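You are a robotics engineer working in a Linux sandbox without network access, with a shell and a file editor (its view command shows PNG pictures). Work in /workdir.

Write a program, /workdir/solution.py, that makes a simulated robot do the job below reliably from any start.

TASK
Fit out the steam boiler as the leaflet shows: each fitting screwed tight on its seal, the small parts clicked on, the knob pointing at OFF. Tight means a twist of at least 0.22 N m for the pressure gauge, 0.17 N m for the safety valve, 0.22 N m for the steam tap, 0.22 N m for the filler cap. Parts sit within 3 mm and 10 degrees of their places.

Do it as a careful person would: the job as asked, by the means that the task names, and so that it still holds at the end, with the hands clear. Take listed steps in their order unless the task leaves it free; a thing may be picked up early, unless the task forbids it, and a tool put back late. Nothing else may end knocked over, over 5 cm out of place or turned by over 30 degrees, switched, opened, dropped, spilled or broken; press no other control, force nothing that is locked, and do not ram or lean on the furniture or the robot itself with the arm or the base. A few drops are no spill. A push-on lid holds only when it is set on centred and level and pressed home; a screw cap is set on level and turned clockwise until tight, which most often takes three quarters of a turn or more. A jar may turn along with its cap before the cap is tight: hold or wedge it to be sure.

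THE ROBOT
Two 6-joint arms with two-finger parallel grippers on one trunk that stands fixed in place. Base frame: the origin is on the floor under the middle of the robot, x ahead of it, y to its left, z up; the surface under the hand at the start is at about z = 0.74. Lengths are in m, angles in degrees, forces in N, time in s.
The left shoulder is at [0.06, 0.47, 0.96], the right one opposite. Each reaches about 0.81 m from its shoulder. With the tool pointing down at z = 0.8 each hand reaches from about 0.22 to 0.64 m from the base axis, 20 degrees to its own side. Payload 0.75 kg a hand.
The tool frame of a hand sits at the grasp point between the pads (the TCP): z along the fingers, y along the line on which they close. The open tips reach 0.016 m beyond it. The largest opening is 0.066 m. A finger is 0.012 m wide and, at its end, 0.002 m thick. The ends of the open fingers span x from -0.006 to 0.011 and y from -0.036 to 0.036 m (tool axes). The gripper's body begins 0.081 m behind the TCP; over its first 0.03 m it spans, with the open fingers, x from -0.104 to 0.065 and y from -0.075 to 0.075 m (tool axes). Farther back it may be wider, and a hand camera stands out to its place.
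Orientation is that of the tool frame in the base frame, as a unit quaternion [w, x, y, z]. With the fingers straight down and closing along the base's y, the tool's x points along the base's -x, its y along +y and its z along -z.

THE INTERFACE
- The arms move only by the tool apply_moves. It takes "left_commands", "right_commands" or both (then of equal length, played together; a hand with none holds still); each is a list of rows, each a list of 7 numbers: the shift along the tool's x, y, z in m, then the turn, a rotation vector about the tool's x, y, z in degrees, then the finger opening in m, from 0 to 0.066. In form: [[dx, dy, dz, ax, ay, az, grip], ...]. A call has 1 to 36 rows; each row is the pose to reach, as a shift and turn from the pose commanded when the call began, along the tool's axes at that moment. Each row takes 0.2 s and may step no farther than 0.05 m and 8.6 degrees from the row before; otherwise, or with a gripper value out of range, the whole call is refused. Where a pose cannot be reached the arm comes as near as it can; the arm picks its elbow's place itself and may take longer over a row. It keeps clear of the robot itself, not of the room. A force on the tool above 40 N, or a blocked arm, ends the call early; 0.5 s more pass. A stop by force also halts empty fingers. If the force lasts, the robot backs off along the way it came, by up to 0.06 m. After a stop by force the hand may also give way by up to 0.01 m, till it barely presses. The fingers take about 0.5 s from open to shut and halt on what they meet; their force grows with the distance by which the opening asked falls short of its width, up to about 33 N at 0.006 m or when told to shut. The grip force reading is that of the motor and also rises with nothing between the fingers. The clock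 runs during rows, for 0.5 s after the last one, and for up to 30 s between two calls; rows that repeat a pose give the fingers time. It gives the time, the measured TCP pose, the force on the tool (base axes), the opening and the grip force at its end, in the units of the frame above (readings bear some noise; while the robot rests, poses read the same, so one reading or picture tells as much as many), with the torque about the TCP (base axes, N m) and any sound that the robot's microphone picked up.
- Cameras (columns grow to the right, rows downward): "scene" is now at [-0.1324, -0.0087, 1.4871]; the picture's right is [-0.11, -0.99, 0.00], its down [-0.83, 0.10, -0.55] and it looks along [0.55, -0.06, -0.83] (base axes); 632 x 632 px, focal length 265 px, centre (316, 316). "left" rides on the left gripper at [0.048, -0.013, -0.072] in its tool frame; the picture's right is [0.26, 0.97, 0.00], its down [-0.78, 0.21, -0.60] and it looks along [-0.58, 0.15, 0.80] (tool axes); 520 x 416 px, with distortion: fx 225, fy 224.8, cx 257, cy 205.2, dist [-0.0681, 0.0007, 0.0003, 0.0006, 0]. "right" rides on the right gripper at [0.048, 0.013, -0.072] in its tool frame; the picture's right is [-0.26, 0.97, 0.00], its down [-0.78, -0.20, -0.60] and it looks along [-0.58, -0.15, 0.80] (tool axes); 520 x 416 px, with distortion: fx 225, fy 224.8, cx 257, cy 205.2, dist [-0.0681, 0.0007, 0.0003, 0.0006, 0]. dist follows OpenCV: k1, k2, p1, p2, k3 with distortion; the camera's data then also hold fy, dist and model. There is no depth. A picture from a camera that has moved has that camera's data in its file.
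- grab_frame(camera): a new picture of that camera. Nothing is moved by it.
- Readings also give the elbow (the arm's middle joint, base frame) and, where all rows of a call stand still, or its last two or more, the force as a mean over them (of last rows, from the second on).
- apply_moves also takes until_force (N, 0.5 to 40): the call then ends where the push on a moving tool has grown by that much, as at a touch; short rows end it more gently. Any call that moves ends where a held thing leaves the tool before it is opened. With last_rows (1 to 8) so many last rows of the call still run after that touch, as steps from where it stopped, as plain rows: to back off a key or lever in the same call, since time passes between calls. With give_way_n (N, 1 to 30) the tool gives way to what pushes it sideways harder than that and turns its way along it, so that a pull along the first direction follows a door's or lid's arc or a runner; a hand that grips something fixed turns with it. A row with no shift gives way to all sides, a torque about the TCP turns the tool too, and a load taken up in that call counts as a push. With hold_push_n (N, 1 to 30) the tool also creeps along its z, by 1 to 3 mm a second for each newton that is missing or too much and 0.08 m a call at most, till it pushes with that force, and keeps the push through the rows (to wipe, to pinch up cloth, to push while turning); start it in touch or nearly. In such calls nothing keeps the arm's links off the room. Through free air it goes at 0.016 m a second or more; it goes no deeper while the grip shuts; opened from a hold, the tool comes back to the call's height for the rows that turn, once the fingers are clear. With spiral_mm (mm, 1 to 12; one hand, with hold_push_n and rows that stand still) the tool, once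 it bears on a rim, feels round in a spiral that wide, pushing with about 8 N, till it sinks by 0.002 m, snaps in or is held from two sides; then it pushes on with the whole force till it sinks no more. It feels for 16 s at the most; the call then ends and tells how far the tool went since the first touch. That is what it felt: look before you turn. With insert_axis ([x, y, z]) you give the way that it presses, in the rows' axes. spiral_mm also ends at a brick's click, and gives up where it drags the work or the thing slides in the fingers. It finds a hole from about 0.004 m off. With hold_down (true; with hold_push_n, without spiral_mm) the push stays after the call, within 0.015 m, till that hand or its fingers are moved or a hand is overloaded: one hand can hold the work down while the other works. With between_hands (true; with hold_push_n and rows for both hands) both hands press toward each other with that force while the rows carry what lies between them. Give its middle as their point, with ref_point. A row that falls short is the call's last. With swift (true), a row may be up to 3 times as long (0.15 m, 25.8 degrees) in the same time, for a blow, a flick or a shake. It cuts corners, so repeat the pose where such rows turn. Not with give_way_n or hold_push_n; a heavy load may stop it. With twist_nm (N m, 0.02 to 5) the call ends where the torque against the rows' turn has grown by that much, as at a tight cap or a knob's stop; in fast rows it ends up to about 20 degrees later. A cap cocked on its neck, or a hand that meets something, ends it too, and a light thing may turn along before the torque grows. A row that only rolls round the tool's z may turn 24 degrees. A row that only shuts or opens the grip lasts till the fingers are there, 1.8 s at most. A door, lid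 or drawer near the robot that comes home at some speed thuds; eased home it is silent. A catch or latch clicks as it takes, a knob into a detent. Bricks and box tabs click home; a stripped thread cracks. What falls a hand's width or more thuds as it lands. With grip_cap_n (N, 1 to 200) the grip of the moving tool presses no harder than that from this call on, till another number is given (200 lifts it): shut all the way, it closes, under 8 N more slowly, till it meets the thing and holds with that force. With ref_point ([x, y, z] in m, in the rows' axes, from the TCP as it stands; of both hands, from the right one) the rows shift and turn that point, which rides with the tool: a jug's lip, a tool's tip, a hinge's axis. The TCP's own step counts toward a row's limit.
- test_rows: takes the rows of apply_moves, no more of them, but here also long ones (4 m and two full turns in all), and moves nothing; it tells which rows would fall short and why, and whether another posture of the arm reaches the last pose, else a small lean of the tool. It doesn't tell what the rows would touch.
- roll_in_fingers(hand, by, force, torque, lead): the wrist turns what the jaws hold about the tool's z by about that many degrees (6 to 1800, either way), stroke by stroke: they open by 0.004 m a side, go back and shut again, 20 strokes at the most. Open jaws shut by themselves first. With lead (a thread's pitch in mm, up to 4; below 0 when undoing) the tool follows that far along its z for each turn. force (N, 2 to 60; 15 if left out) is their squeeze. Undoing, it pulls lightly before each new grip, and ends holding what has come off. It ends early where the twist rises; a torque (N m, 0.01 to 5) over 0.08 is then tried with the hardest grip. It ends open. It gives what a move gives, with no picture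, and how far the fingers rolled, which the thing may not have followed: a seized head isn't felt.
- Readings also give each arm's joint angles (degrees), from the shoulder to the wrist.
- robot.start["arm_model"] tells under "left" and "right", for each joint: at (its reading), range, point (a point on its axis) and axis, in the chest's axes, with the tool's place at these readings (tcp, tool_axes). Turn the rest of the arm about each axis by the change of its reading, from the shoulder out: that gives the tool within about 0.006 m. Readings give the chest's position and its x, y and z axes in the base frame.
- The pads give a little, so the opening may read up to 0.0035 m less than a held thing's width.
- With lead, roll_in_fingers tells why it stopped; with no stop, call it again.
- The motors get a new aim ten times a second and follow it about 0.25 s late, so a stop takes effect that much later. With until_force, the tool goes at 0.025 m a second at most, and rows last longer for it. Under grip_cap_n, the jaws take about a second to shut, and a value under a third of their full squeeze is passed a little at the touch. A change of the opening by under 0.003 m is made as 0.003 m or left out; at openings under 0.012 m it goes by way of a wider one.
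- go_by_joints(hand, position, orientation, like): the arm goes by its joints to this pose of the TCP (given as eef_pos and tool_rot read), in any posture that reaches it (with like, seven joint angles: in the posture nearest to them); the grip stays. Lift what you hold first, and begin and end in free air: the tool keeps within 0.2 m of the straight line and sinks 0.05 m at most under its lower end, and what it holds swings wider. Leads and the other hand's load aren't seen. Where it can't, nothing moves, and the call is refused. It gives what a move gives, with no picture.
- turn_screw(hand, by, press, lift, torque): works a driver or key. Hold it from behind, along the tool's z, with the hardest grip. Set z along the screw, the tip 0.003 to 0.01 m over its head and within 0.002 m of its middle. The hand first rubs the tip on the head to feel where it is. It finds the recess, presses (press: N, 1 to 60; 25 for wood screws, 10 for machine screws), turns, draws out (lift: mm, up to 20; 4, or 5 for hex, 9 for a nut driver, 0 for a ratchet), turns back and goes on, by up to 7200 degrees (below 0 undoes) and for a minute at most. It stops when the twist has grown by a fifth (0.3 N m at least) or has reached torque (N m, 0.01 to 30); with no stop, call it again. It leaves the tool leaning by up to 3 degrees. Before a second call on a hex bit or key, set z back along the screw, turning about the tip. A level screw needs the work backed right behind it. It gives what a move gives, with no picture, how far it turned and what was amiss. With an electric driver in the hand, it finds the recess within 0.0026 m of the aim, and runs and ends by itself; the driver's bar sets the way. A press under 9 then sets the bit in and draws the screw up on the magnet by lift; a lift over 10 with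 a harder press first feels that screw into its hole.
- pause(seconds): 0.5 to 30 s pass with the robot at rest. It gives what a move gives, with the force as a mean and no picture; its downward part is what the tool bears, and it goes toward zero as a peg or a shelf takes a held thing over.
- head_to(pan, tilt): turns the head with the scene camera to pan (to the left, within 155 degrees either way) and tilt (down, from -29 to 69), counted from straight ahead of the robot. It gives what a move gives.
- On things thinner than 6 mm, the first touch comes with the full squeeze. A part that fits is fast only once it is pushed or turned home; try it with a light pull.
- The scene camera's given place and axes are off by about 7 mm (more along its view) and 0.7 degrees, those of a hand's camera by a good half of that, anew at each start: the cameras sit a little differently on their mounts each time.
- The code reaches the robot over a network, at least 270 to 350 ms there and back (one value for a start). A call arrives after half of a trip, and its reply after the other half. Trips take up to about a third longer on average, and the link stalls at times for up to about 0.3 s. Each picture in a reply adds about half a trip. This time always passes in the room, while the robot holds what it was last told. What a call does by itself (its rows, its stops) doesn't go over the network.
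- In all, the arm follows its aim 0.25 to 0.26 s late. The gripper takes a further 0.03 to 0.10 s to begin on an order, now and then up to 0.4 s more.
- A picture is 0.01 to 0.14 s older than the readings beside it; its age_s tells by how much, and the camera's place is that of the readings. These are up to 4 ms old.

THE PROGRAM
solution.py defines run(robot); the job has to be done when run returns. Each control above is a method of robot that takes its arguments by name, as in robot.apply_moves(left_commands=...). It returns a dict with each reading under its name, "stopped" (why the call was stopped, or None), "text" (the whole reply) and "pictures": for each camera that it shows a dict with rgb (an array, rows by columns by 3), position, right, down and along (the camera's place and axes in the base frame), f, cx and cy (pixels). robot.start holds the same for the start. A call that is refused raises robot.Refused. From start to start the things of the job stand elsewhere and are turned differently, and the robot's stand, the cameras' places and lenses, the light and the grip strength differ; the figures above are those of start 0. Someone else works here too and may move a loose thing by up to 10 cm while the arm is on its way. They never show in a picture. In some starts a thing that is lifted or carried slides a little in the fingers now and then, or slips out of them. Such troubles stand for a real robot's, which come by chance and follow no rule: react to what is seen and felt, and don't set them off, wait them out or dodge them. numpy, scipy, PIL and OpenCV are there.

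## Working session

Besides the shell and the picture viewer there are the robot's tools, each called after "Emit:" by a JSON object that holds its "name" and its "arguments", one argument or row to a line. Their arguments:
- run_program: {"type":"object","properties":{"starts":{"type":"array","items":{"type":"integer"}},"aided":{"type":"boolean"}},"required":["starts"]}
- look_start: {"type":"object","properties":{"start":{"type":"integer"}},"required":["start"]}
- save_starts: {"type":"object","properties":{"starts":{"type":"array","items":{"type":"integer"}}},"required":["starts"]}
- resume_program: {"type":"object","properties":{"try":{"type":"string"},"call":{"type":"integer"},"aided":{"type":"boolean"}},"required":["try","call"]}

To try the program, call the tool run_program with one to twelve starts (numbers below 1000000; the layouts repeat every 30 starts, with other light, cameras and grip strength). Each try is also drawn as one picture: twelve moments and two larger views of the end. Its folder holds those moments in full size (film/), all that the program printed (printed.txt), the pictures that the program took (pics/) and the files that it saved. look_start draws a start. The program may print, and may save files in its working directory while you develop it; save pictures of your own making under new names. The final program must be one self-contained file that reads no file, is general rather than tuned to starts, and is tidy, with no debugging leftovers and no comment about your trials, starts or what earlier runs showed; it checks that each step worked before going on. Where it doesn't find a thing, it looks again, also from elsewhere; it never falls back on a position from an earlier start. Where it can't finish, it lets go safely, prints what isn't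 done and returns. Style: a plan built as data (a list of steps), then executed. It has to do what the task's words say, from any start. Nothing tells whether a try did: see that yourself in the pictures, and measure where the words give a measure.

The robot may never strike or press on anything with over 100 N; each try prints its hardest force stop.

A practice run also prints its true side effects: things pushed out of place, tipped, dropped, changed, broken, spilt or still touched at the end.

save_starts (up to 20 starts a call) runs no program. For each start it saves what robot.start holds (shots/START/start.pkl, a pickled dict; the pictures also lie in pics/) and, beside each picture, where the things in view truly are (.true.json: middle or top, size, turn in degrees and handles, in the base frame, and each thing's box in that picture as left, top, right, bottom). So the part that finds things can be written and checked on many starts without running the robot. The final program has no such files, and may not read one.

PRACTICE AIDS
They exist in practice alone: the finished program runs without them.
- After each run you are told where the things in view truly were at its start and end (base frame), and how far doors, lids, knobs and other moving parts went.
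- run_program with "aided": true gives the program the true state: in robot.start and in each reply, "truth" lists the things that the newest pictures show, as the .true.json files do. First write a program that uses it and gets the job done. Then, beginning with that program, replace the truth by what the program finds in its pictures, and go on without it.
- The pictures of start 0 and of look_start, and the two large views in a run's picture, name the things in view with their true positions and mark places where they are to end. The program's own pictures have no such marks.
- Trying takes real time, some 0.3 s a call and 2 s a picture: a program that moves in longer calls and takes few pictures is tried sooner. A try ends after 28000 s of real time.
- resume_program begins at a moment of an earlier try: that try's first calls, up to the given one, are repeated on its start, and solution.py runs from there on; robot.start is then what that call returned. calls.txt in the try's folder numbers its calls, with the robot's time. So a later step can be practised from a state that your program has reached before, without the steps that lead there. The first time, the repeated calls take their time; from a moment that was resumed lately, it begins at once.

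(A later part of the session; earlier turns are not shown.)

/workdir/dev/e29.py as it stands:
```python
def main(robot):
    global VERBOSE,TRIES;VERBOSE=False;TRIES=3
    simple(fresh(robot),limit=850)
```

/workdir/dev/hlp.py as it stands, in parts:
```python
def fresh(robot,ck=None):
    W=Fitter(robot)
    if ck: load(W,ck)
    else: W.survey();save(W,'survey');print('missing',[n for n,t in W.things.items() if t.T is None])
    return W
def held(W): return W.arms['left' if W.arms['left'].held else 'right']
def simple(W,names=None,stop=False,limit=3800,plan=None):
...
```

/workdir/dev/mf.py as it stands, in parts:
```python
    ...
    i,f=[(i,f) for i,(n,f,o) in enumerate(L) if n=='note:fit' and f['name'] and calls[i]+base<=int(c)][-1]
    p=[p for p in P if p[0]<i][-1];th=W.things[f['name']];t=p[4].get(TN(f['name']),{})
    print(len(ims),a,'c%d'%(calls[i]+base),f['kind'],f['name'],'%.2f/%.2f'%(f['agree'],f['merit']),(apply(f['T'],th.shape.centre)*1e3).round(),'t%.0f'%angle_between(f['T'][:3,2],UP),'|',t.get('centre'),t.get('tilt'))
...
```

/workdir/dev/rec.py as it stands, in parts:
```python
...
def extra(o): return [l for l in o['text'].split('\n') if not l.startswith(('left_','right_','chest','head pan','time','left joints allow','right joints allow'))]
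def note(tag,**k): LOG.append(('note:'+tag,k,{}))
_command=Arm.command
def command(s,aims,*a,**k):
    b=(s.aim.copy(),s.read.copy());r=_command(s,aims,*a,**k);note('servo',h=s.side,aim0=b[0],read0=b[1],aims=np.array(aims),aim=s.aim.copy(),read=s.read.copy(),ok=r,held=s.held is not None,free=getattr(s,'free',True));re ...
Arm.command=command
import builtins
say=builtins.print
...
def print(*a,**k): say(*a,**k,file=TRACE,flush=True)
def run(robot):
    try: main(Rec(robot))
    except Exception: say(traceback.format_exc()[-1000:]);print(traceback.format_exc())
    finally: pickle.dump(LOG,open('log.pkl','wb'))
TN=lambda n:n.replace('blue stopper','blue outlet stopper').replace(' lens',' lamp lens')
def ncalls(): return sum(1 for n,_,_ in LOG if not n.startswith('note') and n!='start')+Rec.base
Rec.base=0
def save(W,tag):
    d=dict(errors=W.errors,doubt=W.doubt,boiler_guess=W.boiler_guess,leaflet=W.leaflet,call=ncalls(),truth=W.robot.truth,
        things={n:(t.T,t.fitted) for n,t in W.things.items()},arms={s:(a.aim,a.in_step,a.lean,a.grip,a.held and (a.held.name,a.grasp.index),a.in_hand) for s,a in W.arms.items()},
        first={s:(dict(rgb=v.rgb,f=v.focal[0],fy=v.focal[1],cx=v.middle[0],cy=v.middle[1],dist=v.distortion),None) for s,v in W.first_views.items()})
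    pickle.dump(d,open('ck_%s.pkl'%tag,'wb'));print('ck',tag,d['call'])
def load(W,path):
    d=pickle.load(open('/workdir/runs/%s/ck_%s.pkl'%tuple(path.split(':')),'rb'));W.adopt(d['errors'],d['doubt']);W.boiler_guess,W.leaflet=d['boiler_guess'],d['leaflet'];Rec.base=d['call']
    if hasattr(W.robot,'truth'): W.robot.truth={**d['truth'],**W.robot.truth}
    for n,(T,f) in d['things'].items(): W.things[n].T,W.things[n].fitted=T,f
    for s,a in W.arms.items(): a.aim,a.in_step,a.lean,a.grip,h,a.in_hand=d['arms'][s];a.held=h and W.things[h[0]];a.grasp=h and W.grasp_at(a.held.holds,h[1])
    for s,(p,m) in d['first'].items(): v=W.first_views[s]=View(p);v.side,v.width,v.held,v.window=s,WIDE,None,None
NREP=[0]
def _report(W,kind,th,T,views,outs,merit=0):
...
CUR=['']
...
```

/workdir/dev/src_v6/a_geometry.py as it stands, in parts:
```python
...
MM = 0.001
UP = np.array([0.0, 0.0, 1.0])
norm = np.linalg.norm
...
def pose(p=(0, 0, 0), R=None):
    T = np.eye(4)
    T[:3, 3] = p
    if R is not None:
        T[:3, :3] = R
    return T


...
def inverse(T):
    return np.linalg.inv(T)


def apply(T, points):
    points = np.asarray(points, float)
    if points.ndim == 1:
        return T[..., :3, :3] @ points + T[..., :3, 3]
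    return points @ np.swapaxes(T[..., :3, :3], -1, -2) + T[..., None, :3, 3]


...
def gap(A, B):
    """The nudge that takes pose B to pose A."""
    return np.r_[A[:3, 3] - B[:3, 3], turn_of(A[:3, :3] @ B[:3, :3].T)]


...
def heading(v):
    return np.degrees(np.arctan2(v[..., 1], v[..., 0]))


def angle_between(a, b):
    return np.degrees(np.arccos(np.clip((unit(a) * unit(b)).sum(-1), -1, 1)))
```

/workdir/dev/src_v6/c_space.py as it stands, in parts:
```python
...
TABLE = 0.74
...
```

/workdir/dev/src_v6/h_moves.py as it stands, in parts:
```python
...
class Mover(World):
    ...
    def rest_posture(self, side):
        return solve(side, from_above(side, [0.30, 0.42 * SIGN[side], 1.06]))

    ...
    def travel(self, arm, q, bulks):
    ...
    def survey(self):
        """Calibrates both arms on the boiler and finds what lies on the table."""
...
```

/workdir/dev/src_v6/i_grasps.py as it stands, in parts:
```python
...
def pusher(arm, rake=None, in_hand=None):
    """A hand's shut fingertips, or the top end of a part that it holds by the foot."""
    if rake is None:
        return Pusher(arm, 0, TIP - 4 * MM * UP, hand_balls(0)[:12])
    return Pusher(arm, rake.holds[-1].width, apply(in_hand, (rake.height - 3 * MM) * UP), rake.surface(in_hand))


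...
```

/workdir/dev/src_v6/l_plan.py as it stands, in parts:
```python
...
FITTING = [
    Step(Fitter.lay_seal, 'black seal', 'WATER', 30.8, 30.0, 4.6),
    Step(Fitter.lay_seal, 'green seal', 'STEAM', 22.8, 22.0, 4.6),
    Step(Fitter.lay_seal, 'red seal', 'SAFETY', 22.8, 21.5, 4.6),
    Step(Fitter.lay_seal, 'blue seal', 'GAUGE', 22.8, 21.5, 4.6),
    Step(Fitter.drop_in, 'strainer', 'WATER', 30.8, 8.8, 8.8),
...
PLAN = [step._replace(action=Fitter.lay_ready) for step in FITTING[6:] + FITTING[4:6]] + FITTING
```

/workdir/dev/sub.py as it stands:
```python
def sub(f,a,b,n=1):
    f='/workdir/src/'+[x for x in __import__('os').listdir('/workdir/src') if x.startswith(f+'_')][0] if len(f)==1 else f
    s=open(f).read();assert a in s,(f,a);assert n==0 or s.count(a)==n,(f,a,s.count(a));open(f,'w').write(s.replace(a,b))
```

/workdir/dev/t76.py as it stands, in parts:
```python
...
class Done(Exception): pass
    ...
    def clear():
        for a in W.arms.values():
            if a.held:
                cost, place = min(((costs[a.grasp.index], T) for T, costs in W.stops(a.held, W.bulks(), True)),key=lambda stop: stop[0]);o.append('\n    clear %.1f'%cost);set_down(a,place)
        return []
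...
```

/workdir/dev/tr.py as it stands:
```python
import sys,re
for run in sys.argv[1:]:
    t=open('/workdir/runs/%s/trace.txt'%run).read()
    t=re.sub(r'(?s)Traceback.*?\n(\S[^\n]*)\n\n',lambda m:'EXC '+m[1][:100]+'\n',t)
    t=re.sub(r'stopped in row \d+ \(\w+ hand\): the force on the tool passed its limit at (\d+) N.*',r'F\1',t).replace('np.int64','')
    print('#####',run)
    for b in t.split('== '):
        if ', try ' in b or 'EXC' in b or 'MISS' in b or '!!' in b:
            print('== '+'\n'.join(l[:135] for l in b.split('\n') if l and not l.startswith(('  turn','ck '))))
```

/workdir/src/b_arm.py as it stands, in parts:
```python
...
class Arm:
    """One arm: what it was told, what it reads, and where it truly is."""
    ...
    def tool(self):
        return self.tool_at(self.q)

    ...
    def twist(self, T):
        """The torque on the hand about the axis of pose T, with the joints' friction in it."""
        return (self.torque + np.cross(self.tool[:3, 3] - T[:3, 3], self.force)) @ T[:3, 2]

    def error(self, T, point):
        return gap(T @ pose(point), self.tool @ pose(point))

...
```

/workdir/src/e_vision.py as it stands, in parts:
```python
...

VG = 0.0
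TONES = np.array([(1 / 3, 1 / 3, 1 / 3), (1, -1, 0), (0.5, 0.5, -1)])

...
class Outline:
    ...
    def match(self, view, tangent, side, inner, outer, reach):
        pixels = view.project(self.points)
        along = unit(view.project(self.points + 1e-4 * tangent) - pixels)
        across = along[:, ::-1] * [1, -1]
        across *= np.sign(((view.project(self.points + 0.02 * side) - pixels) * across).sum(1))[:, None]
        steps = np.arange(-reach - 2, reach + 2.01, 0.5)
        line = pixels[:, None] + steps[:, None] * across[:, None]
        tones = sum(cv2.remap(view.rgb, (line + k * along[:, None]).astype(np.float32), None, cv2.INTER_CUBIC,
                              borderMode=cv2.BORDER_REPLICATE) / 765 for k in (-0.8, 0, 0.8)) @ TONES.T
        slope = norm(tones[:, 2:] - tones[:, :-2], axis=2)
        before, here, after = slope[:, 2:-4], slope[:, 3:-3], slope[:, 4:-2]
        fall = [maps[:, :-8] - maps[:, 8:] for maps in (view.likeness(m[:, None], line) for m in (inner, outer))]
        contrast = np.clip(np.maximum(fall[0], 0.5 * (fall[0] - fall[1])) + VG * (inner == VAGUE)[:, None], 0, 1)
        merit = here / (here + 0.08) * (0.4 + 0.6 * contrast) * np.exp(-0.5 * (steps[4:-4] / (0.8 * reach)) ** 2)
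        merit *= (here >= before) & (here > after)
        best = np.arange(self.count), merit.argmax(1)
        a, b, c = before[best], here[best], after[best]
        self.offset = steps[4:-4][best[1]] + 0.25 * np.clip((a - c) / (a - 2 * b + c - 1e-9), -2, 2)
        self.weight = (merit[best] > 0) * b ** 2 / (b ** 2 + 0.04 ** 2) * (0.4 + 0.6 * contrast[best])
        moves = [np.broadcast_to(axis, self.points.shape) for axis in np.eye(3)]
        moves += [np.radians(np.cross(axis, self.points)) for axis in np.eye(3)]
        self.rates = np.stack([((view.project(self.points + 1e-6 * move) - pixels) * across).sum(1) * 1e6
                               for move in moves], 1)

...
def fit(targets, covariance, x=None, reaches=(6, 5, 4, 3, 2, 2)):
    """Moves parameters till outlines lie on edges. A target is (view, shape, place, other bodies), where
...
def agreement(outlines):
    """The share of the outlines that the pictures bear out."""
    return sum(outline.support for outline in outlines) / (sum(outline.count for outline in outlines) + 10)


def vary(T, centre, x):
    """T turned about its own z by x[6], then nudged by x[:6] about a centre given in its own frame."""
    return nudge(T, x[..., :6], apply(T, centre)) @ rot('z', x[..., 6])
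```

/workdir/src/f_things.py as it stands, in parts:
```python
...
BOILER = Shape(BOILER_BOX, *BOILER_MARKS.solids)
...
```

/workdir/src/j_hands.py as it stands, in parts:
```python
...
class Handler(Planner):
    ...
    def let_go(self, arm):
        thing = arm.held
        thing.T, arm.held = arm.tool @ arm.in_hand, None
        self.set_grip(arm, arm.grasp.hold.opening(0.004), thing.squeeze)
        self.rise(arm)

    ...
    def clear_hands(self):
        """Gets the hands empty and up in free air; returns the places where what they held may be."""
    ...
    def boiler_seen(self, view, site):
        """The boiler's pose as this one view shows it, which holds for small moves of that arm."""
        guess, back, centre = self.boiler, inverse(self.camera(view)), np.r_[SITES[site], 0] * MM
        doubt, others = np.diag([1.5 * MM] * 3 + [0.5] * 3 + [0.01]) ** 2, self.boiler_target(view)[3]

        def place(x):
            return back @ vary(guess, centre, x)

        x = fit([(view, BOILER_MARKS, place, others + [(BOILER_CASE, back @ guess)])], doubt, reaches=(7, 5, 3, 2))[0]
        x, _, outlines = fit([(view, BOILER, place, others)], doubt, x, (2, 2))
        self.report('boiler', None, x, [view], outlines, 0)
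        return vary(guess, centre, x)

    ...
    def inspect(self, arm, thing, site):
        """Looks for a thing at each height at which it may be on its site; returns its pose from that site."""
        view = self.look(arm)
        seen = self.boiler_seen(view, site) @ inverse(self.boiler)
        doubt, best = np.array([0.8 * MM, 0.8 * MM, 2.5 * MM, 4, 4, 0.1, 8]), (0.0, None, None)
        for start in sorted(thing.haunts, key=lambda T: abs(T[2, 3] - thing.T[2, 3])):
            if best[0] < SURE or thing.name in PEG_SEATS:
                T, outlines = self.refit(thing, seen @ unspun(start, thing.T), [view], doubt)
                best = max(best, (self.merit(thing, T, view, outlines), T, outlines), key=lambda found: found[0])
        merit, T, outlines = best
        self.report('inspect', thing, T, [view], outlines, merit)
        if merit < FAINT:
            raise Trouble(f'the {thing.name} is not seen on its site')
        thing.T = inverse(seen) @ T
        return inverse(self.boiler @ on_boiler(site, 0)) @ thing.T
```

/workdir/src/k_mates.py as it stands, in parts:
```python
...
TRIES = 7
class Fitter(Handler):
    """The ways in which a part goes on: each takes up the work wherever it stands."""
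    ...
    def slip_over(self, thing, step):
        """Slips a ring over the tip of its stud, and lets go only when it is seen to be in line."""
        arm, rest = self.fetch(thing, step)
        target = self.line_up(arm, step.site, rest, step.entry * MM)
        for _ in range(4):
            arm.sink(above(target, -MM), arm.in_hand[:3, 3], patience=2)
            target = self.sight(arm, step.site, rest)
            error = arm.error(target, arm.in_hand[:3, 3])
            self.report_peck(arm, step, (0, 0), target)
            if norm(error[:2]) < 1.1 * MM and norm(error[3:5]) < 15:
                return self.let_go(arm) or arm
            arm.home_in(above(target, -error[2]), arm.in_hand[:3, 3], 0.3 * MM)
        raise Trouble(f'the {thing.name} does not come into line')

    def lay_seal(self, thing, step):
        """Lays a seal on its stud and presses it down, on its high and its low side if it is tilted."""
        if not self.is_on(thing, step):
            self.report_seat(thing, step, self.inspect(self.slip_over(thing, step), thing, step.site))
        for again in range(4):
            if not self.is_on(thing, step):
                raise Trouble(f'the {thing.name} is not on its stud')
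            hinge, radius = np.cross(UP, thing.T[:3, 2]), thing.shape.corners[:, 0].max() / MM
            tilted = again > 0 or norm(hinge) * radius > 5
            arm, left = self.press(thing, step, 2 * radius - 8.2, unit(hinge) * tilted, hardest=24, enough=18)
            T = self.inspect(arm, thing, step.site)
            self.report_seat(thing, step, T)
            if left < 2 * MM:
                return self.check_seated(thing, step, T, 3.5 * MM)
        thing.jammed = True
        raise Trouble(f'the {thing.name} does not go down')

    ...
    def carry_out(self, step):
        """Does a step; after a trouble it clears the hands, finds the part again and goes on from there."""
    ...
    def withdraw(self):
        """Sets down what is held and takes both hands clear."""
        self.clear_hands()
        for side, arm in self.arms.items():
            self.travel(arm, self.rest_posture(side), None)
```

```bash
cd /workdir/dev; cat > ed4.py <<'E'
from sub import sub
import re,glob
sub('e','VG = 0.0\n','');sub('e','+ VG * (inner','+ 0.5 * (inner')
sub('k','self.report_seat(thing, step, self.inspect(self.slip_over(thing, step), thing, step.site))','self.slip_over(thing, step)')
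sub('k','''                return self.let_go(arm) or arm
''','''                self.let_go(arm)
                return self.inspect(arm, thing, step.site)
''')
for f in glob.glob('../src/*.py'):
    s=open(f).read();s=re.sub(r'(?m)^ +self\.report\w*\(.*\n','',s);open(f,'w').write(s)
sub('j','''        x, _, outlines = fit([(view, BOILER, place, others)], doubt, x, (2, 2))
        return vary(guess, centre, x)''','''        return vary(guess, centre, fit([(view, BOILER, place, others)], doubt, x, (2, 2))[0])''')
sub('j','''        doubt, best = np.array([0.8 * MM, 0.8 * MM, 2.5 * MM, 4, 4, 0.1, 8]), (0.0, None, None)''','''        doubt, best = np.array([0.8 * MM, 0.8 * MM, 2.5 * MM, 4, 4, 0.1, 8]), (0.0, None)''')
sub('j','''(self.merit(thing, T, view, outlines), T, outlines), key=lambda found: found[0])
        merit, T, outlines = best
''','''(self.merit(thing, T, view, outlines), T), key=lambda found: found[0])
        merit, T = best
''')
sub('k','''        """Sets down what is held and takes both hands clear."""
        self.clear_hands()
        for side, arm in self.arms.items():
            self.travel(arm, self.rest_posture(side), None)
''','''        """Sets down what is held and takes both hands clear."""
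        for _ in range(3):
            try:
                self.clear_hands()
                for side, arm in self.arms.items():
                    self.travel(arm, self.rest_posture(side), None)
                return
            except Trouble as trouble:
                print(f'withdrawing: {trouble}')
''')
open('../src/m_run.py','w').write('''

def run(robot):
    fitter = Fitter(robot)
    try:
        fitter.survey()
        for step in PLAN:
            if not fitter.carry_out(step) and step in FITTING:
                break
    except Trouble as trouble:
        print(f'surveying: {trouble}')
    if fitter.leaflet is not None:
        fitter.withdraw()
    missing = [step.part for step in FITTING if not fitter.things[step.part].fitted]
    print('Not fitted: ' + ', '.join(missing) if missing else 'The boiler is fitted out.')
''')
s=open('rec.py').read();s=s[:s.index('NREP=[0]')]
s=s.replace('''_command=Arm.command
def command(s,aims,*a,**k):
    b=(s.aim.copy(),s.read.copy());r=_command(s,aims,*a,**k);note('servo',h=s.side,aim0=b[0],read0=b[1],aims=np.array(aims),aim=s.aim.copy(),read=s.read.copy(),ok=r,held=s.held is not None,free=getattr(s,'free',True));return r
Arm.command=command
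''','')
s+='''import sys
VERBOSE=False;CUR=[''];MERIT=[0]
E6=np.array([1e3,1e3,1e3,1,1,1])
def hook(cls,name):
    def deco(f):
        old=getattr(cls,name);setattr(cls,name,lambda *a,**k:f(old,*a,**k))
    return deco
def tr(W,n): t=W.robot.truth.get(TN(n),{});return '%s y%s t%s'%(t.get('centre'),t.get('yaw'),t.get('tilt'))
def sounds(arm): return [l[:50] for l in extra(arm.reply) if l.strip() and 'stops so far' not in l][:2] or ''
def caller(n=3): return sys._getframe(n).f_code.co_name
@hook(Handler,'merit')
def _(old,W,th,T,v,outs):
    m=old(W,th,T,v,outs);MERIT[0]=m;note('fit',kind=caller(),name=th.name,T=T,agree=agreement(outs),merit=m,errors=W.errors,boiler=W.boiler,side=v.side);return m
@hook(Handler,'take')
def _(old,W,th,g):
    print(' take %s c%d %s hold %d lean %.0f'%(th.name,ncalls(),g.arm.side,th.holds.index(g.hold),angle_between((th.T@g.tool)[:3,2],-UP)),tr(W,th.name));old(W,th,g)
    print('  held w%.1f m%.2f'%(g.arm.width*1e3,MERIT[0]),(gap(g.arm.in_hand@pose(g.hold.middle),inverse(g.tool)@pose(g.hold.middle))*E6).round(1))
@hook(Handler,'set_down')
def _(old,W,arm,place,**k):
    th=arm.held;old(W,arm,place,**k);print('  set c%d'%ncalls(),(th.centre*1e3).round(),'t%.0f'%angle_between(th.T[:3,2],UP),tr(W,th.name))
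@hook(Handler,'sight')
def _(old,W,arm,site,rest):
    T=old(W,arm,site,rest);e=-arm.error(T,arm.in_hand[:3,3])*E6;note('sight',e=e,name=arm.held.name,in_hand=arm.in_hand)
    if e[2]<rest[2,3]*0+[s.entry-s.rest for s in FITTING if s.part==arm.held.name][0]+8: print('   sight c%d'%ncalls(),e.round(1)[:5],'m%.2f'%MERIT[0],tr(W,arm.held.name))
    return T
@hook(Arm,'sink')
def _(old,arm,T,p,**k):
    c=ncalls();left=old(arm,T,p,**k);who=caller()
    if who in('insert','slip_over','shove'): print('  sink c%d n%d'%(ncalls(),ncalls()-c),(-arm.error(T,p)*E6).round(1)[:5],'w%.1f F%.0f'%(arm.width*1e3,norm(arm.force)),tr(arm,CUR[0]),sounds(arm))
    return left
@hook(Arm,'rub')
def _(old,arm,T,p):
    c=ncalls();R=old(arm,T,p);print('  rub n%d'%(ncalls()-c),(gap(R,T)[:2]*1e3).round(1));return R
@hook(Arm,'push')
def _(old,s,T,p,*a,**k):
    c=s.clicks;n=ncalls();left=old(s,T,p,*a,**k);print('  push c%d n%d left %.1f click %d'%(ncalls(),ncalls()-n,left*1e3,s.clicks-c),s.side[0],'lean %.0f'%angle_between(s.tool[:3,2],-UP),(s.error(T,p)[:2]*1e3).round(1),tr(s,CUR[0]));return left
@hook(Handler,'inspect')
def _(old,W,arm,th,site):
    T=old(W,arm,th,site);print('  seat c%d'%ncalls(),(T[:3,3]*1e3).round(1),'tilt %.1f head %.0f'%(angle_between(T[:3,2],UP),heading(T[:3,0])),tr(W,th.name));return T
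@hook(Fitter,'best_stroke')
def _(old,W,th):
    g,stroke=old(W,th);print('  strokes c%d'%ncalls(),g.arm.side,stroke,'lean %.0f'%angle_between(g.tool[:3,2],-UP));return g,stroke
@hook(Fitter,'swing')
def _(old,W,g,T,a,b,*r,**k):
    e=old(W,g,T,a,b,*r,**k);arm=g.arm
    if 'twist_nm' in k: print('  turn %.0f'%(e-a),'g%.0f M %.2f'%(arm.reply[arm.side+'_grasp_force'],arm.twist(T)),tr(W,CUR[0])[15:],arm.stop[-28:] if 'tool pass' not in arm.stop else 'FORCE')
    return e
@hook(Handler,'shove')
def _(old,W,th,sh):
    print('  shove',th.name,'c%d t%.0f'%(ncalls(),W.robot.time),(apply(th.T,th.shape.centre)*1e3).round(),'tilt %.0f'%angle_between(th.T[:3,2],UP),tr(W,th.name),'%.1f %s %s way %.0f h%.0f'%(sh.cost,sh.pusher.arm.side,'rake' if sh.pusher.width else 'tips',heading(sh.way),(apply(sh.tool,sh.pusher.end)[2]-TABLE)*1e3));old(W,th,sh)
'''
open('rec.py','w').write(s)
sub('/workdir/dev/mf.py','''    p=[p for p in P if p[0]<i][-1];th''','''    p=[p for p in P if p[0]<i][-1];f=max([g for n,g,o in L[p[0]:i+1] if n=='note:fit' and g['name']==f['name']],key=lambda g:g['merit']);th''')
open('e30.py','w').write('''def main(robot):
    global TRIES;TRIES=4
    simple(fresh(robot),plan=FITTING[:4],limit=800)
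''')
E
python3 ed4.py; cd ..; grep -n "report" src/*.py; ./mk.sh e30.py; sed -n '/def insert/,/def press/p' src/k_mates.py
```

```text
    def insert(self, thing, step):
        """Brings a part and slides it on till it rests, feeling round where it does not go on at once; returns
        the arm and the tool pose at which the part would be home."""
        (arm, rest), depth = self.fetch(thing, step), (step.entry - step.rest) * MM
        for _ in range(3):
            target, end = self.line_up(arm, step.site, rest, step.entry * MM), arm.in_hand[:3, 3]
            left = arm.sink(target, end, patience=2)
            if left > depth / 2:
                target = arm.rub(target, end)
                left = arm.sink(target, end, patience=2)
            if left < depth / 2:
                return arm, pose(UP * (step.seat - step.rest) * MM - arm.error(target, end)[:3] * [1, 1, 0]) @ target
            arm.relax()
            self.rise(arm, 0.025)
        raise Trouble(f'the {thing.name} does not go on')

    def press(self, thing, step, width, across=0 * UP, **forces):
```

Emit:
{"name": "run_program", "arguments": {
  "starts": [37,60,61,64,65,69,70,71,74,76,78,79],
  "aided": true
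}}

```text
start 37: the program ran to its end; ended at 775 s after 419 calls; force stops 1, the hardest at 40 N; side effects: none; picture: runs/072_start37/film.png
truly, at the start (base frame, m): blue seal middle [0.441, 0.448, 0.764], turned -54.0 degrees; red seal middle [0.482, 0.391, 0.764], turned -54.0 degrees; green seal middle [0.502, 0.492, 0.764], turned -54.0 degrees; black seal middle [0.543, 0.435, 0.764], turned -54.0 degrees; strainer middle [0.309, 0.444, 0.759], turned -17.0 degrees; pressure gauge middle [0.49, -0.227, 0.772], turned 36.0 degrees; safety valve middle [0.326, 0.063, 0.753], turned -97.0 degrees; steam tap middle [0.277, -0.228, 0.751], turned 92.0 degrees; filler cap middle [0.64, -0.113, 0.763], turned -146.0 degrees; red handwheel middle [0.393, -0.296, 0.748], turned -108.0 degrees; green lamp lens middle [0.572, 0.279, 0.748], turned -122.0 degrees; heat knob middle [0.275, -0.036, 0.75], turned -177.0 degrees; blue outlet stopper middle [0.47, -0.334, 0.75], turned -109.0 degrees; stopper stand middle [0.305, -0.105, 0.75], turned -90.0 degrees; fitting board middle [0.484, -0.169, 0.75], turned -90.0 degrees; seal board middle [0.494, 0.443, 0.754], turned -54.0 degrees
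truly, at the end (base frame, m): blue seal middle [0.494, 0.206, 0.847], turned 175.0 degrees; red seal middle [0.495, 0.106, 0.847], turned -7.0 degrees; green seal middle [0.495, 0.005, 0.847], turned 13.0 degrees; black seal middle [0.533, 0.437, 0.764], turned -53.0 degrees; strainer middle [0.309, 0.444, 0.759], turned -17.0 degrees; pressure gauge middle [0.49, -0.227, 0.772], turned 36.0 degrees; safety valve middle [0.326, 0.063, 0.753], turned -97.0 degrees; steam tap middle [0.277, -0.228, 0.751], turned 92.0 degrees; filler cap middle [0.64, -0.113, 0.763], turned -146.0 degrees; red handwheel middle [0.393, -0.296, 0.748], turned -108.0 degrees; heat knob middle [0.275, -0.036, 0.75], turned -177.0 degrees; blue outlet stopper middle [0.47, -0.334, 0.75], turned -109.0 degrees; seal board middle [0.492, 0.443, 0.754], turned -55.0 degrees; fitting board middle [0.484, -0.169, 0.75], turned -90.0 degrees; stopper stand middle [0.305, -0.105, 0.75], turned -90.0 degrees
END t775 cpu 60 c419 black seal FAILED

start 60: the program ran to its end; ended at 835 s after 435 calls; force stops 0; side effects: none; picture: runs/072_start60/film.png
truly, at the start (base frame, m): blue seal middle [0.454, 0.379, 0.764], turned -118.0 degrees; red seal middle [0.421, 0.317, 0.764], turned -118.0 degrees; green seal middle [0.52, 0.344, 0.764], turned -118.0 degrees; black seal middle [0.488, 0.282, 0.764], turned -118.0 degrees; strainer middle [0.291, 0.23, 0.759], turned 105.0 degrees; pressure gauge middle [0.568, -0.437, 0.762], turned 49.0 degrees; safety valve middle [0.642, -0.298, 0.753], turned 118.0 degrees; steam tap middle [0.306, -0.402, 0.751], turned 27.0 degrees; filler cap middle [0.57, -0.311, 0.773], turned 96.0 degrees; red handwheel middle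 [0.374, -0.261, 0.748], turned -95.0 degrees; green lamp lens middle [0.317, -0.007, 0.748], turned -40.0 degrees; heat knob middle [0.69, -0.182, 0.75], turned -176.0 degrees; blue outlet stopper middle [0.388, -0.466, 0.75], turned -123.0 degrees; stopper stand middle [0.305, -0.205, 0.75], turned -90.0 degrees; seal board middle [0.473, 0.329, 0.754], turned -118.0 degrees; fitting board middle [0.5, -0.305, 0.75], turned -90.0 degrees
truly, at the end (base frame, m): blue seal middle [0.45, 0.381, 0.764], turned -119.0 degrees; red seal middle [0.494, 0.006, 0.847], turned 137.0 degrees; green seal middle [0.495, -0.101, 0.859], turned -3.0 degrees; black seal middle [0.476, 0.287, 0.764], turned -114.0 degrees; strainer middle [0.291, 0.23, 0.759], turned 105.0 degrees; pressure gauge middle [0.568, -0.437, 0.762], turned 49.0 degrees; safety valve middle [0.642, -0.298, 0.753], turned 118.0 degrees; steam tap middle [0.306, -0.402, 0.751], turned 27.0 degrees; filler cap middle [0.57, -0.311, 0.773], turned 96.0 degrees; red handwheel middle [0.374, -0.261, 0.748], turned -95.0 degrees; green lamp lens middle [0.317, -0.007, 0.748], turned -40.0 degrees; heat knob middle [0.69, -0.182, 0.75], turned -176.0 degrees; blue outlet stopper middle [0.388, -0.466, 0.75], turned -123.0 degrees; seal board middle [0.469, 0.331, 0.754], turned -118.0 degrees; stopper stand middle [0.305, -0.205, 0.75], turned -90.0 degrees; fitting board middle [0.5, -0.305, 0.75], turned -90.0 degrees
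END t835 cpu 74 c435 black seal FAILED; green seal FAILED

start 61: the program ran to its end; ended at 841 s after 403 calls; force stops 0; side effects: none; picture: runs/072_start61/film.png
truly, at the start (base frame, m): black seal middle [0.584, 0.378, 0.764], turned -89.0 degrees; strainer middle [0.413, 0.493, 0.759], turned 38.0 degrees; pressure gauge middle [0.33, -0.059, 0.762], turned 100.0 degrees; safety valve middle [0.553, -0.322, 0.762], turned -156.0 degrees; filler cap middle [0.459, -0.173, 0.763], turned 165.0 degrees; red handwheel middle [0.369, 0.024, 0.748], turned -173.0 degrees; red lamp lens middle [0.399, 0.274, 0.748], turned -76.0 degrees; green lamp lens middle [0.341, 0.134, 0.748], turned -123.0 degrees; heat knob middle [0.592, -0.402, 0.75], turned -164.0 degrees; blue outlet stopper middle [0.361, -0.346, 0.75], turned -136.0 degrees; stopper stand middle [0.355, -0.155, 0.75], turned -90.0 degrees
truly, at the end (base frame, m): blue seal middle [0.504, 0.446, 0.764], turned -89.0 degrees; red seal middle [0.545, 0.056, 0.847], turned -79.0 degrees; green seal middle [0.626, 0.032, 0.742], turned -151.0 degrees; black seal middle [0.58, 0.377, 0.764], turned -70.0 degrees; strainer middle [0.413, 0.493, 0.759], turned 38.0 degrees; pressure gauge middle [0.33, -0.059, 0.762], turned 100.0 degrees; safety valve middle [0.553, -0.322, 0.762], turned -156.0 degrees; steam tap middle [0.631, -0.042, 0.751], turned 135.0 degrees; filler cap middle [0.459, -0.173, 0.763], turned 165.0 degrees; red handwheel middle [0.369, 0.024, 0.748], turned -173.0 degrees; red lamp lens middle [0.399, 0.274, 0.748], turned -76.0 degrees; green lamp lens middle [0.341, 0.134, 0.748], turned -123.0 degrees; heat knob middle [0.592, -0.402, 0.75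], turned -164.0 degrees; blue outlet stopper middle [0.361, -0.346, 0.75], turned -136.0 degrees; stopper stand middle [0.355, -0.155, 0.75], turned -90.0 degrees; seal board middle [0.544, 0.412, 0.754], turned -89.0 degrees
END t841 cpu 90 c403 black seal FAILED; green seal FAILED; red seal +1

start 64: the program ran to its end; ended at 948 s after 572 calls; force stops 1, the hardest at 40 N; side effects: none; picture: runs/072_start64/film.png
truly, at the start (base frame, m): blue seal middle [0.508, 0.372, 0.764], turned -58.0 degrees; red seal middle [0.545, 0.313, 0.764], turned -58.0 degrees; green seal middle [0.571, 0.413, 0.764], turned -58.0 degrees; black seal middle [0.609, 0.353, 0.764], turned -58.0 degrees; strainer middle [0.352, 0.346, 0.759], turned 160.0 degrees; safety valve middle [0.307, -0.347, 0.753], turned 113.0 degrees; steam tap middle [0.301, -0.278, 0.751], turned -166.0 degrees; filler cap middle [0.648, -0.114, 0.763], turned 159.0 degrees; red handwheel middle [0.414, -0.27, 0.748], turned 94.0 degrees; green lamp lens middle [0.324, 0.14, 0.748], turned -124.0 degrees; heat knob middle [0.337, -0.037, 0.75], turned -26.0 degrees; blue outlet stopper middle [0.516, -0.12, 0.75], turned -1.0 degrees; stopper stand middle [0.355, -0.155, 0.75], turned -90.0 degrees; seal board middle [0.56, 0.364, 0.754], turned -58.0 degrees
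truly, at the end (base frame, m): blue seal middle [0.544, 0.156, 0.847], turned -141.0 degrees; red seal middle [0.545, 0.055, 0.847], turned -45.0 degrees; green seal middle [0.545, -0.044, 0.847], turned -175.0 degrees; black seal middle [0.602, 0.346, 0.765], turned -58.0 degrees; strainer middle [0.352, 0.346, 0.759], turned 160.0 degrees; safety valve middle [0.307, -0.347, 0.753], turned 113.0 degrees; steam tap middle [0.301, -0.278, 0.751], turned -166.0 degrees; filler cap middle [0.648, -0.114, 0.763], turned 159.0 degrees; red handwheel middle [0.414, -0.27, 0.748], turned 94.0 degrees; red lamp lens middle [0.642, 0.129, 0.748], turned 6.0 degrees; green lamp lens middle [0.324, 0.14, 0.748], turned -124.0 degrees; heat knob middle [0.337, -0.037, 0.75], turned -26.0 degrees; blue outlet stopper middle [0.516, -0.12, 0.75], turned -1.0 degrees; seal board middle [0.553, 0.365, 0.754], turned -58.0 degrees; stopper stand middle [0.355, -0.155, 0.75], turned -90.0 degrees; fitting board middle [0.55, -0.255, 0.75], turned -90.0 degrees
END t948 cpu 67 c572 black seal FAILED; green seal +1

start 65: the program ran to its end; ended at 885 s after 449 calls; force stops 0; side effects: none; picture: runs/072_start65/film.png
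truly, at the start (base frame, m): blue seal middle [0.488, 0.408, 0.764], turned -101.0 degrees; red seal middle [0.475, 0.34, 0.764], turned -101.0 degrees; green seal middle [0.562, 0.394, 0.764], turned -101.0 degrees; black seal middle [0.549, 0.326, 0.764], turned -101.0 degrees; strainer middle [0.343, 0.398, 0.759], turned -115.0 degrees; pressure gauge middle [0.604, -0.074, 0.762], turned -105.0 degrees; safety valve middle [0.354, -0.378, 0.753], turned -91.0 degrees; steam tap middle [0.525, -0.177, 0.751], turned 84.0 degrees; filler cap middle [0.359, -0.439, 0.763], turned -54.0 degrees; red handwheel middle [0.306, -0.247, 0.748], turned 153.0 degrees; red lamp lens middle [0.296, 0.169, 0.748], turned 131.0 degrees; heat knob middle [0.724, -0.221, 0.75], turned 177.0 degrees; blue outlet stopper middle [0.383, -0.137, 0.75], turned 97.0 degrees; stopper stand middle [0.305, -0.155, 0.75], turned -90.0 degrees; fitting board middle [0.439, -0.294, 0.75], turned -81.0 degrees; seal board middle [0.521, 0.366, 0.754], turned -101.0 degrees
truly, at the end (base frame, m): blue seal middle [0.486, 0.411, 0.764], turned -101.0 degrees; red seal middle [0.494, 0.055, 0.847], turned -66.0 degrees; green seal middle [0.361, 0.304, 0.742], turned -165.0 degrees; black seal middle [0.505, 0.24, 0.742], turned -147.0 degrees; strainer middle [0.343, 0.398, 0.759], turned -115.0 degrees; pressure gauge middle [0.604, -0.074, 0.762], turned -105.0 degrees; safety valve middle [0.354, -0.378, 0.753], turned -91.0 degrees; steam tap middle [0.525, -0.177, 0.751], turned 84.0 degrees; filler cap middle [0.359, -0.439, 0.763], turned -54.0 degrees; red handwheel middle [0.306, -0.247, 0.748], turned 153.0 degrees; red lamp lens middle [0.296, 0.169, 0.748], turned 131.0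 degrees; heat knob middle [0.724, -0.221, 0.75], turned 177.0 degrees; blue outlet stopper middle [0.383, -0.137, 0.75], turned 97.0 degrees; fitting board middle [0.439, -0.294, 0.75], turned -81.0 degrees; seal board middle [0.519, 0.369, 0.754], turned -101.0 degrees; stopper stand middle [0.305, -0.155, 0.75], turned -90.0 degrees
END t885 cpu 95 c449 black seal FAILED; green seal FAILED

start 69: the program ran to its end; ended at 1032 s after 477 calls; force stops 1, the hardest at 40 N; side effects: none; picture: runs/072_start69/film.png
truly, at the start (base frame, m): red seal middle [0.525, 0.375, 0.764], turned -107.0 degrees; black seal middle [0.597, 0.353, 0.764], turned -107.0 degrees; strainer middle [0.372, 0.312, 0.759], turned 167.0 degrees; pressure gauge middle [0.661, -0.211, 0.762], turned -45.0 degrees; safety valve middle [0.371, -0.292, 0.753], turned 14.0 degrees; steam tap middle [0.643, -0.147, 0.751], turned -45.0 degrees; filler cap middle [0.45, -0.418, 0.763], turned -107.0 degrees; red handwheel middle [0.421, -0.223, 0.748], turned 87.0 degrees; red lamp lens middle [0.307, 0.256, 0.748], turned 25.0 degrees; green lamp lens middle [0.352, 0.105, 0.748], turned -60.0 degrees; heat knob middle [0.636, -0.382, 0.75], turned -34.0 degrees; blue outlet stopper middle [0.379, -0.095, 0.75], turned -140.0 degrees; stopper stand middle [0.355, -0.155, 0.75], turned -90.0 degrees; seal board middle [0.574, 0.397, 0.754], turned -107.0 degrees; fitting board middle [0.55, -0.255, 0.75], turned -90.0 degrees
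truly, at the end (base frame, m): blue seal middle [0.545, 0.438, 0.764], turned -108.0 degrees; red seal middle [0.545, 0.055, 0.847], turned -88.0 degrees; black seal middle [0.595, 0.348, 0.764], turned -121.0 degrees; strainer middle [0.372, 0.312, 0.759], turned 167.0 degrees; pressure gauge middle [0.661, -0.211, 0.762], turned -45.0 degrees; safety valve middle [0.371, -0.292, 0.753], turned 14.0 degrees; steam tap middle [0.643, -0.147, 0.751], turned -45.0 degrees; filler cap middle [0.45, -0.418, 0.763], turned -107.0 degrees; red handwheel middle [0.421, -0.223, 0.748], turned 87.0 degrees; red lamp lens middle [0.307, 0.256, 0.748], turned 25.0 degrees; green lamp lens middle [0.352, 0.105, 0.748], turned -60.0 degrees; heat knob middle [0.636, -0.382, 0.75], turned -34.0 degrees; blue outlet stopper middle [0.379, -0.095, 0.75], turned -140.0 degrees; stopper stand middle [0.355, -0.155, 0.75], turned -90.0 degrees; seal board middle [0.573, 0.393, 0.754], turned -108.0 degrees; fitting board middle [0.55, -0.255, 0.75], turned -90.0 degrees
END t1032 cpu 90 c477 black seal FAILED; green seal FAILED; red seal +3

start 70: the program ran to its end; ended at 1105 s after 548 calls; force stops 0; side effects: boiler tap seal on the floor; picture: runs/072_start70/film.png
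truly, at the start (base frame, m): red seal middle [0.502, 0.353, 0.764], turned -61.0 degrees; green seal middle [0.534, 0.45, 0.764], turned -61.0 degrees; black seal middle [0.568, 0.389, 0.764], turned -61.0 degrees; strainer middle [0.369, 0.337, 0.759], turned -24.0 degrees; pressure gauge middle [0.592, 0.012, 0.762], turned -103.0 degrees; safety valve middle [0.572, -0.233, 0.752], turned 31.0 degrees; steam tap middle [0.469, -0.135, 0.751], turned -77.0 degrees; filler cap middle [0.573, -0.137, 0.763], turned 34.0 degrees; red handwheel middle [0.374, -0.155, 0.748], turned 66.0 degrees; green lamp lens middle [0.27, 0.321, 0.748], turned -57.0 degrees; heat knob middle [0.311, -0.331, 0.75], turned -123.0 degrees; blue outlet stopper middle [0.301, -0.256, 0.75], turned -141.0 degrees; stopper stand middle [0.305, -0.155, 0.75], turned -90.0 degrees; seal board middle [0.52, 0.403, 0.754], turned -61.0 degrees; fitting board middle [0.476, -0.292, 0.75], turned -78.0 degrees; leaflet middle [0.754, 0.072, 0.873], turned -87.0 degrees
truly, at the end (base frame, m): red seal middle [0.494, 0.056, 0.847], turned 21.0 degrees; black seal middle [0.563, 0.383, 0.764], turned -60.0 degrees; strainer middle [0.369, 0.337, 0.759], turned -24.0 degrees; pressure gauge middle [0.592, 0.012, 0.762], turned -103.0 degrees; safety valve middle [0.572, -0.233, 0.752], turned 31.0 degrees; steam tap middle [0.469, -0.135, 0.751], turned -77.0 degrees; filler cap middle [0.573, -0.137, 0.763], turned 34.0 degrees; red handwheel middle [0.374, -0.155, 0.748], turned 66.0 degrees; green lamp lens middle [0.27, 0.321, 0.748], turned -57.0 degrees; heat knob middle [0.311, -0.331, 0.75], turned -123.0 degrees; blue outlet stopper middle [0.301, -0.256, 0.75], turned -141.0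 degrees; seal board middle [0.515, 0.398, 0.754], turned -62.0 degrees; fitting board middle [0.476, -0.292, 0.75], turned -78.0 degrees; stopper stand middle [0.305, -0.155, 0.75], turned -90.0 degrees
END t1104 cpu 135 c548 black seal FAILED; green seal FAILED; red seal +3

start 71: the program ran to its end; ended at 947 s after 415 calls; force stops 0; side effects: none; picture: runs/072_start71/film.png
truly, at the start (base frame, m): blue seal middle [0.332, 0.28, 0.764], turned -68.0 degrees; red seal middle [0.358, 0.215, 0.764], turned -68.0 degrees; green seal middle [0.401, 0.308, 0.764], turned -68.0 degrees; black seal middle [0.428, 0.243, 0.764], turned -68.0 degrees; strainer middle [0.606, 0.095, 0.759], turned -137.0 degrees; pressure gauge middle [0.291, -0.201, 0.762], turned 163.0 degrees; safety valve middle [0.649, -0.309, 0.752], turned 117.0 degrees; steam tap middle [0.602, -0.109, 0.751], turned 167.0 degrees; filler cap middle [0.499, -0.331, 0.773], turned -127.0 degrees; red handwheel middle [0.298, -0.054, 0.748], turned -152.0 degrees; red lamp lens middle [0.329, 0.086, 0.748], turned -65.0 degrees; green lamp lens middle [0.287, 0.066, 0.748], turned 62.0 degrees; heat knob middle [0.331, -0.369, 0.75], turned -18.0 degrees; blue outlet stopper middle [0.318, -0.441, 0.75], turned -138.0 degrees; stopper stand middle [0.305, -0.305, 0.75], turned -90.0 degrees; seal board middle [0.382, 0.262, 0.754], turned -68.0 degrees
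truly, at the end (base frame, m): blue seal middle [0.333, 0.279, 0.764], turned -69.0 degrees; red seal middle [0.495, -0.096, 0.847], turned -122.0 degrees; green seal middle [0.399, 0.314, 0.763], turned -100.0 degrees; black seal middle [0.428, 0.246, 0.766], turned -63.0 degrees; strainer middle [0.606, 0.095, 0.759], turned -137.0 degrees; pressure gauge middle [0.291, -0.201, 0.762], turned 163.0 degrees; safety valve middle [0.649, -0.309, 0.752], turned 117.0 degrees; filler cap middle [0.499, -0.331, 0.773], turned -127.0 degrees; red handwheel middle [0.298, -0.054, 0.748], turned -152.0 degrees; red lamp lens middle [0.329, 0.086, 0.748], turned -65.0 degrees; green lamp lens middle [0.287, 0.066, 0.748], turned 62.0 degrees; heat knob middle [0.331, -0.369, 0.75], turned -18.0 degrees; blue outlet stopper middle [0.318, -0.441, 0.75], turned -138.0 degrees; stopper stand middle [0.305, -0.305, 0.75], turned -90.0 degrees; fitting board middle [0.488, -0.421, 0.75], turned -67.0 degrees; seal board middle [0.383, 0.261, 0.754], turned -69.0 degrees
END t947 cpu 134 c415 black seal FAILED; green seal FAILED

start 74: the program ran to its end; ended at 966 s after 495 calls; force stops 0; side effects: none; picture: runs/072_start74/film.png
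truly, at the start (base frame, m): blue seal middle [0.483, 0.463, 0.764], turned -63.0 degrees; red seal middle [0.515, 0.4, 0.764], turned -63.0 degrees; green seal middle [0.55, 0.497, 0.764], turned -63.0 degrees; black seal middle [0.582, 0.434, 0.764], turned -63.0 degrees; strainer middle [0.305, 0.284, 0.759], turned 25.0 degrees; pressure gauge middle [0.594, -0.116, 0.772], turned -124.0 degrees; safety valve middle [0.4, -0.085, 0.752], turned -14.0 degrees; steam tap middle [0.44, -0.318, 0.751], turned -168.0 degrees; filler cap middle [0.6, 0.007, 0.763], turned 81.0 degrees; red handwheel middle [0.315, -0.243, 0.748], turned 25.0 degrees; red lamp lens middle [0.449, 0.318, 0.748], turned 90.0 degrees; heat knob middle [0.285, -0.033, 0.75], turned 53.0 degrees; blue outlet stopper middle [0.377, -0.059, 0.75], turned -77.0 degrees; stopper stand middle [0.305, -0.105, 0.75], turned -90.0 degrees; fitting board middle [0.526, -0.185, 0.75], turned -86.0 degrees; seal board middle [0.535, 0.45, 0.754], turned -63.0 degrees
truly, at the end (base frame, m): blue seal middle [0.478, 0.468, 0.764], turned -64.0 degrees; red seal middle [0.494, 0.105, 0.847], turned 98.0 degrees; green seal middle [0.543, 0.501, 0.764], turned -68.0 degrees; black seal middle [0.578, 0.447, 0.764], turned -74.0 degrees; strainer middle [0.305, 0.284, 0.759], turned 25.0 degrees; pressure gauge middle [0.594, -0.116, 0.772], turned -124.0 degrees; safety valve middle [0.4, -0.085, 0.752], turned -14.0 degrees; steam tap middle [0.44, -0.318, 0.751], turned -168.0 degrees; filler cap middle [0.6, 0.007, 0.763], turned 81.0 degrees; red handwheel middle [0.315, -0.243, 0.748], turned 25.0 degrees; red lamp lens middle [0.449, 0.318, 0.748], turned 90.0 degrees; green lamp lens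 middle [0.601, 0.176, 0.748], turned 128.0 degrees; heat knob middle [0.285, -0.033, 0.75], turned 53.0 degrees; blue outlet stopper middle [0.377, -0.059, 0.75], turned -77.0 degrees; seal board middle [0.528, 0.455, 0.754], turned -64.0 degrees; stopper stand middle [0.305, -0.105, 0.75], turned -90.0 degrees
END t966 cpu 85 c495 black seal FAILED; green seal FAILED; red seal +2

start 76: the program ran to its end; ended at 874 s after 414 calls; force stops 0; side effects: none; picture: runs/072_start76/film.png
truly, at the start (base frame, m): blue seal middle [0.472, 0.359, 0.764], turned -99.0 degrees; red seal middle [0.461, 0.289, 0.764], turned -99.0 degrees; green seal middle [0.546, 0.347, 0.764], turned -99.0 degrees; black seal middle [0.535, 0.278, 0.764], turned -99.0 degrees; strainer middle [0.361, 0.238, 0.759], turned 127.0 degrees; pressure gauge middle [0.437, -0.251, 0.762], turned -163.0 degrees; safety valve middle [0.313, -0.238, 0.753], turned 29.0 degrees; filler cap middle [0.649, -0.16, 0.773], turned 72.0 degrees; red handwheel middle [0.329, 0.016, 0.748], turned 164.0 degrees; red lamp lens middle [0.361, 0.524, 0.748], turned -179.0 degrees; green lamp lens middle [0.663, 0.428, 0.748], turned -5.0 degrees; heat knob middle [0.348, -0.323, 0.75], turned -92.0 degrees; blue outlet stopper middle [0.374, 0.117, 0.75], turned 136.0 degrees; stopper stand middle [0.355, -0.155, 0.75], turned -90.0 degrees; fitting board middle [0.594, -0.232, 0.75], turned -91.0 degrees; seal board middle [0.506, 0.318, 0.754], turned -99.0 degrees
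truly, at the end (base frame, m): green seal middle [0.546, -0.045, 0.847], turned -115.0 degrees; black seal middle [0.528, 0.284, 0.764], turned -108.0 degrees; strainer middle [0.361, 0.238, 0.759], turned 127.0 degrees; pressure gauge middle [0.437, -0.251, 0.762], turned -163.0 degrees; safety valve middle [0.313, -0.238, 0.753], turned 29.0 degrees; steam tap middle [0.653, -0.037, 0.751], turned 151.0 degrees; filler cap middle [0.649, -0.16, 0.773], turned 72.0 degrees; red handwheel middle [0.329, 0.016, 0.748], turned 164.0 degrees; heat knob middle [0.348, -0.323, 0.75], turned -92.0 degrees; blue outlet stopper middle [0.374, 0.117, 0.75], turned 136.0 degrees; seal board middle [0.505, 0.319, 0.754], turned -99.0 degrees; stopper stand middle [0.355, -0.155, 0.75], turned -90.0 degrees
END t874 cpu 172 c414 black seal FAILED; green seal +2

start 78: the program ran to its end; ended at 1042 s after 541 calls; force stops 0; side effects: none; picture: runs/072_start78/film.png
truly, at the start (base frame, m): blue seal middle [0.505, 0.262, 0.764], turned -88.0 degrees; red seal middle [0.508, 0.192, 0.764], turned -88.0 degrees; green seal middle [0.58, 0.265, 0.764], turned -88.0 degrees; black seal middle [0.583, 0.195, 0.764], turned -88.0 degrees; strainer middle [0.569, 0.416, 0.759], turned 15.0 degrees; pressure gauge middle [0.646, -0.15, 0.762], turned 100.0 degrees; safety valve middle [0.677, -0.371, 0.753], turned 173.0 degrees; steam tap middle [0.38, -0.545, 0.751], turned -77.0 degrees; filler cap middle [0.618, -0.483, 0.768], turned -130.0 degrees; red handwheel middle [0.35, -0.213, 0.748], turned -151.0 degrees; red lamp lens middle [0.349, 0.289, 0.748], turned -160.0 degrees; green lamp lens middle [0.591, 0.09, 0.748], turned 150.0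 degrees; heat knob middle [0.34, -0.402, 0.75], turned 17.0 degrees; blue outlet stopper middle [0.552, -0.564, 0.75], turned 7.0 degrees; seal board middle [0.547, 0.229, 0.754], turned -88.0 degrees; stopper stand middle [0.355, -0.305, 0.75], turned -90.0 degrees
truly, at the end (base frame, m): blue seal middle [0.503, 0.264, 0.764], turned -90.0 degrees; red seal middle [0.545, -0.096, 0.847], turned -146.0 degrees; green seal middle [0.578, 0.264, 0.764], turned -97.0 degrees; black seal middle [0.578, 0.196, 0.764], turned -98.0 degrees; strainer middle [0.569, 0.416, 0.759], turned 15.0 degrees; pressure gauge middle [0.646, -0.15, 0.762], turned 100.0 degrees; safety valve middle [0.677, -0.371, 0.753], turned 173.0 degrees; steam tap middle [0.38, -0.545, 0.751], turned -77.0 degrees; filler cap middle [0.618, -0.483, 0.768], turned -130.0 degrees; red handwheel middle [0.35, -0.213, 0.748], turned -151.0 degrees; red lamp lens middle [0.349, 0.289, 0.748], turned -160.0 degrees; green lamp lens middle [0.591, 0.09, 0.748], turned 150.0 degrees; heat knob middle [0.34, -0.402, 0.75], turned 17.0 degrees; blue outlet stopper middle [0.552, -0.564, 0.75], turned 7.0 degrees; stopper stand middle [0.355, -0.305, 0.75], turned -90.0 degrees; fitting board middle [0.532, -0.389, 0.75], turned -81.0 degrees
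END t1042 cpu 77 c541 black seal FAILED; green seal FAILED; red seal +2

start 79: the program ran to its end; ended at 901 s after 372 calls; force stops 1, the hardest at 57 N; side effects: none; picture: runs/072_start79/film.png
truly, at the start (base frame, m): blue seal middle [0.46, 0.4, 0.764], turned -90.0 degrees; red seal middle [0.46, 0.33, 0.764], turned -90.0 degrees; green seal middle [0.535, 0.4, 0.764], turned -90.0 degrees; black seal middle [0.535, 0.33, 0.764], turned -90.0 degrees; strainer middle [0.348, 0.356, 0.759], turned -2.0 degrees; pressure gauge middle [0.291, 0.05, 0.762], turned -156.0 degrees; safety valve middle [0.629, -0.188, 0.753], turned -87.0 degrees; steam tap middle [0.411, -0.326, 0.754], turned -17.0 degrees; filler cap middle [0.4, -0.199, 0.768], turned -25.0 degrees; red handwheel middle [0.304, -0.227, 0.748], turned -54.0 degrees; red lamp lens middle [0.455, 0.521, 0.748], turned 139.0 degrees; heat knob middle [0.27, -0.366, 0.75], turned 110.0 degrees; blue outlet stopper middle [0.295, 0.17, 0.75], turned -167.0 degrees; stopper stand middle [0.305, -0.155, 0.75], turned -90.0 degrees; seal board middle [0.5, 0.365, 0.754], turned -90.0 degrees; fitting board middle [0.506, -0.269, 0.75], turned -85.0 degrees
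truly, at the end (base frame, m): blue seal middle [0.458, 0.401, 0.764], turned -90.0 degrees; red seal middle [0.457, 0.331, 0.767], turned -86.0 degrees; green seal middle [0.491, -0.043, 0.859], turned -91.0 degrees; black seal middle [0.532, 0.331, 0.764], turned -89.0 degrees; strainer middle [0.348, 0.356, 0.759], turned -2.0 degrees; pressure gauge middle [0.291, 0.05, 0.762], turned -156.0 degrees; safety valve middle [0.629, -0.188, 0.753], turned -87.0 degrees; steam tap middle [0.411, -0.326, 0.754], turned -17.0 degrees; filler cap middle [0.4, -0.199, 0.768], turned -25.0 degrees; red handwheel middle [0.304, -0.227, 0.748], turned -54.0 degrees; red lamp lens middle [0.455, 0.521, 0.748], turned 139.0 degrees; green lamp lens middle [0.583, 0.207, 0.748], turned -82.0 degrees; heat knob middle [0.27, -0.366, 0.75], turned 110.0 degrees; blue outlet stopper middle [0.295, 0.17, 0.75], turned -167.0 degrees; seal board middle [0.498, 0.366, 0.754], turned -90.0 degrees; fitting board middle [0.506, -0.269, 0.75], turned -85.0 degrees
END t901 cpu 160 c372 black seal FAILED; green seal FAILED
```

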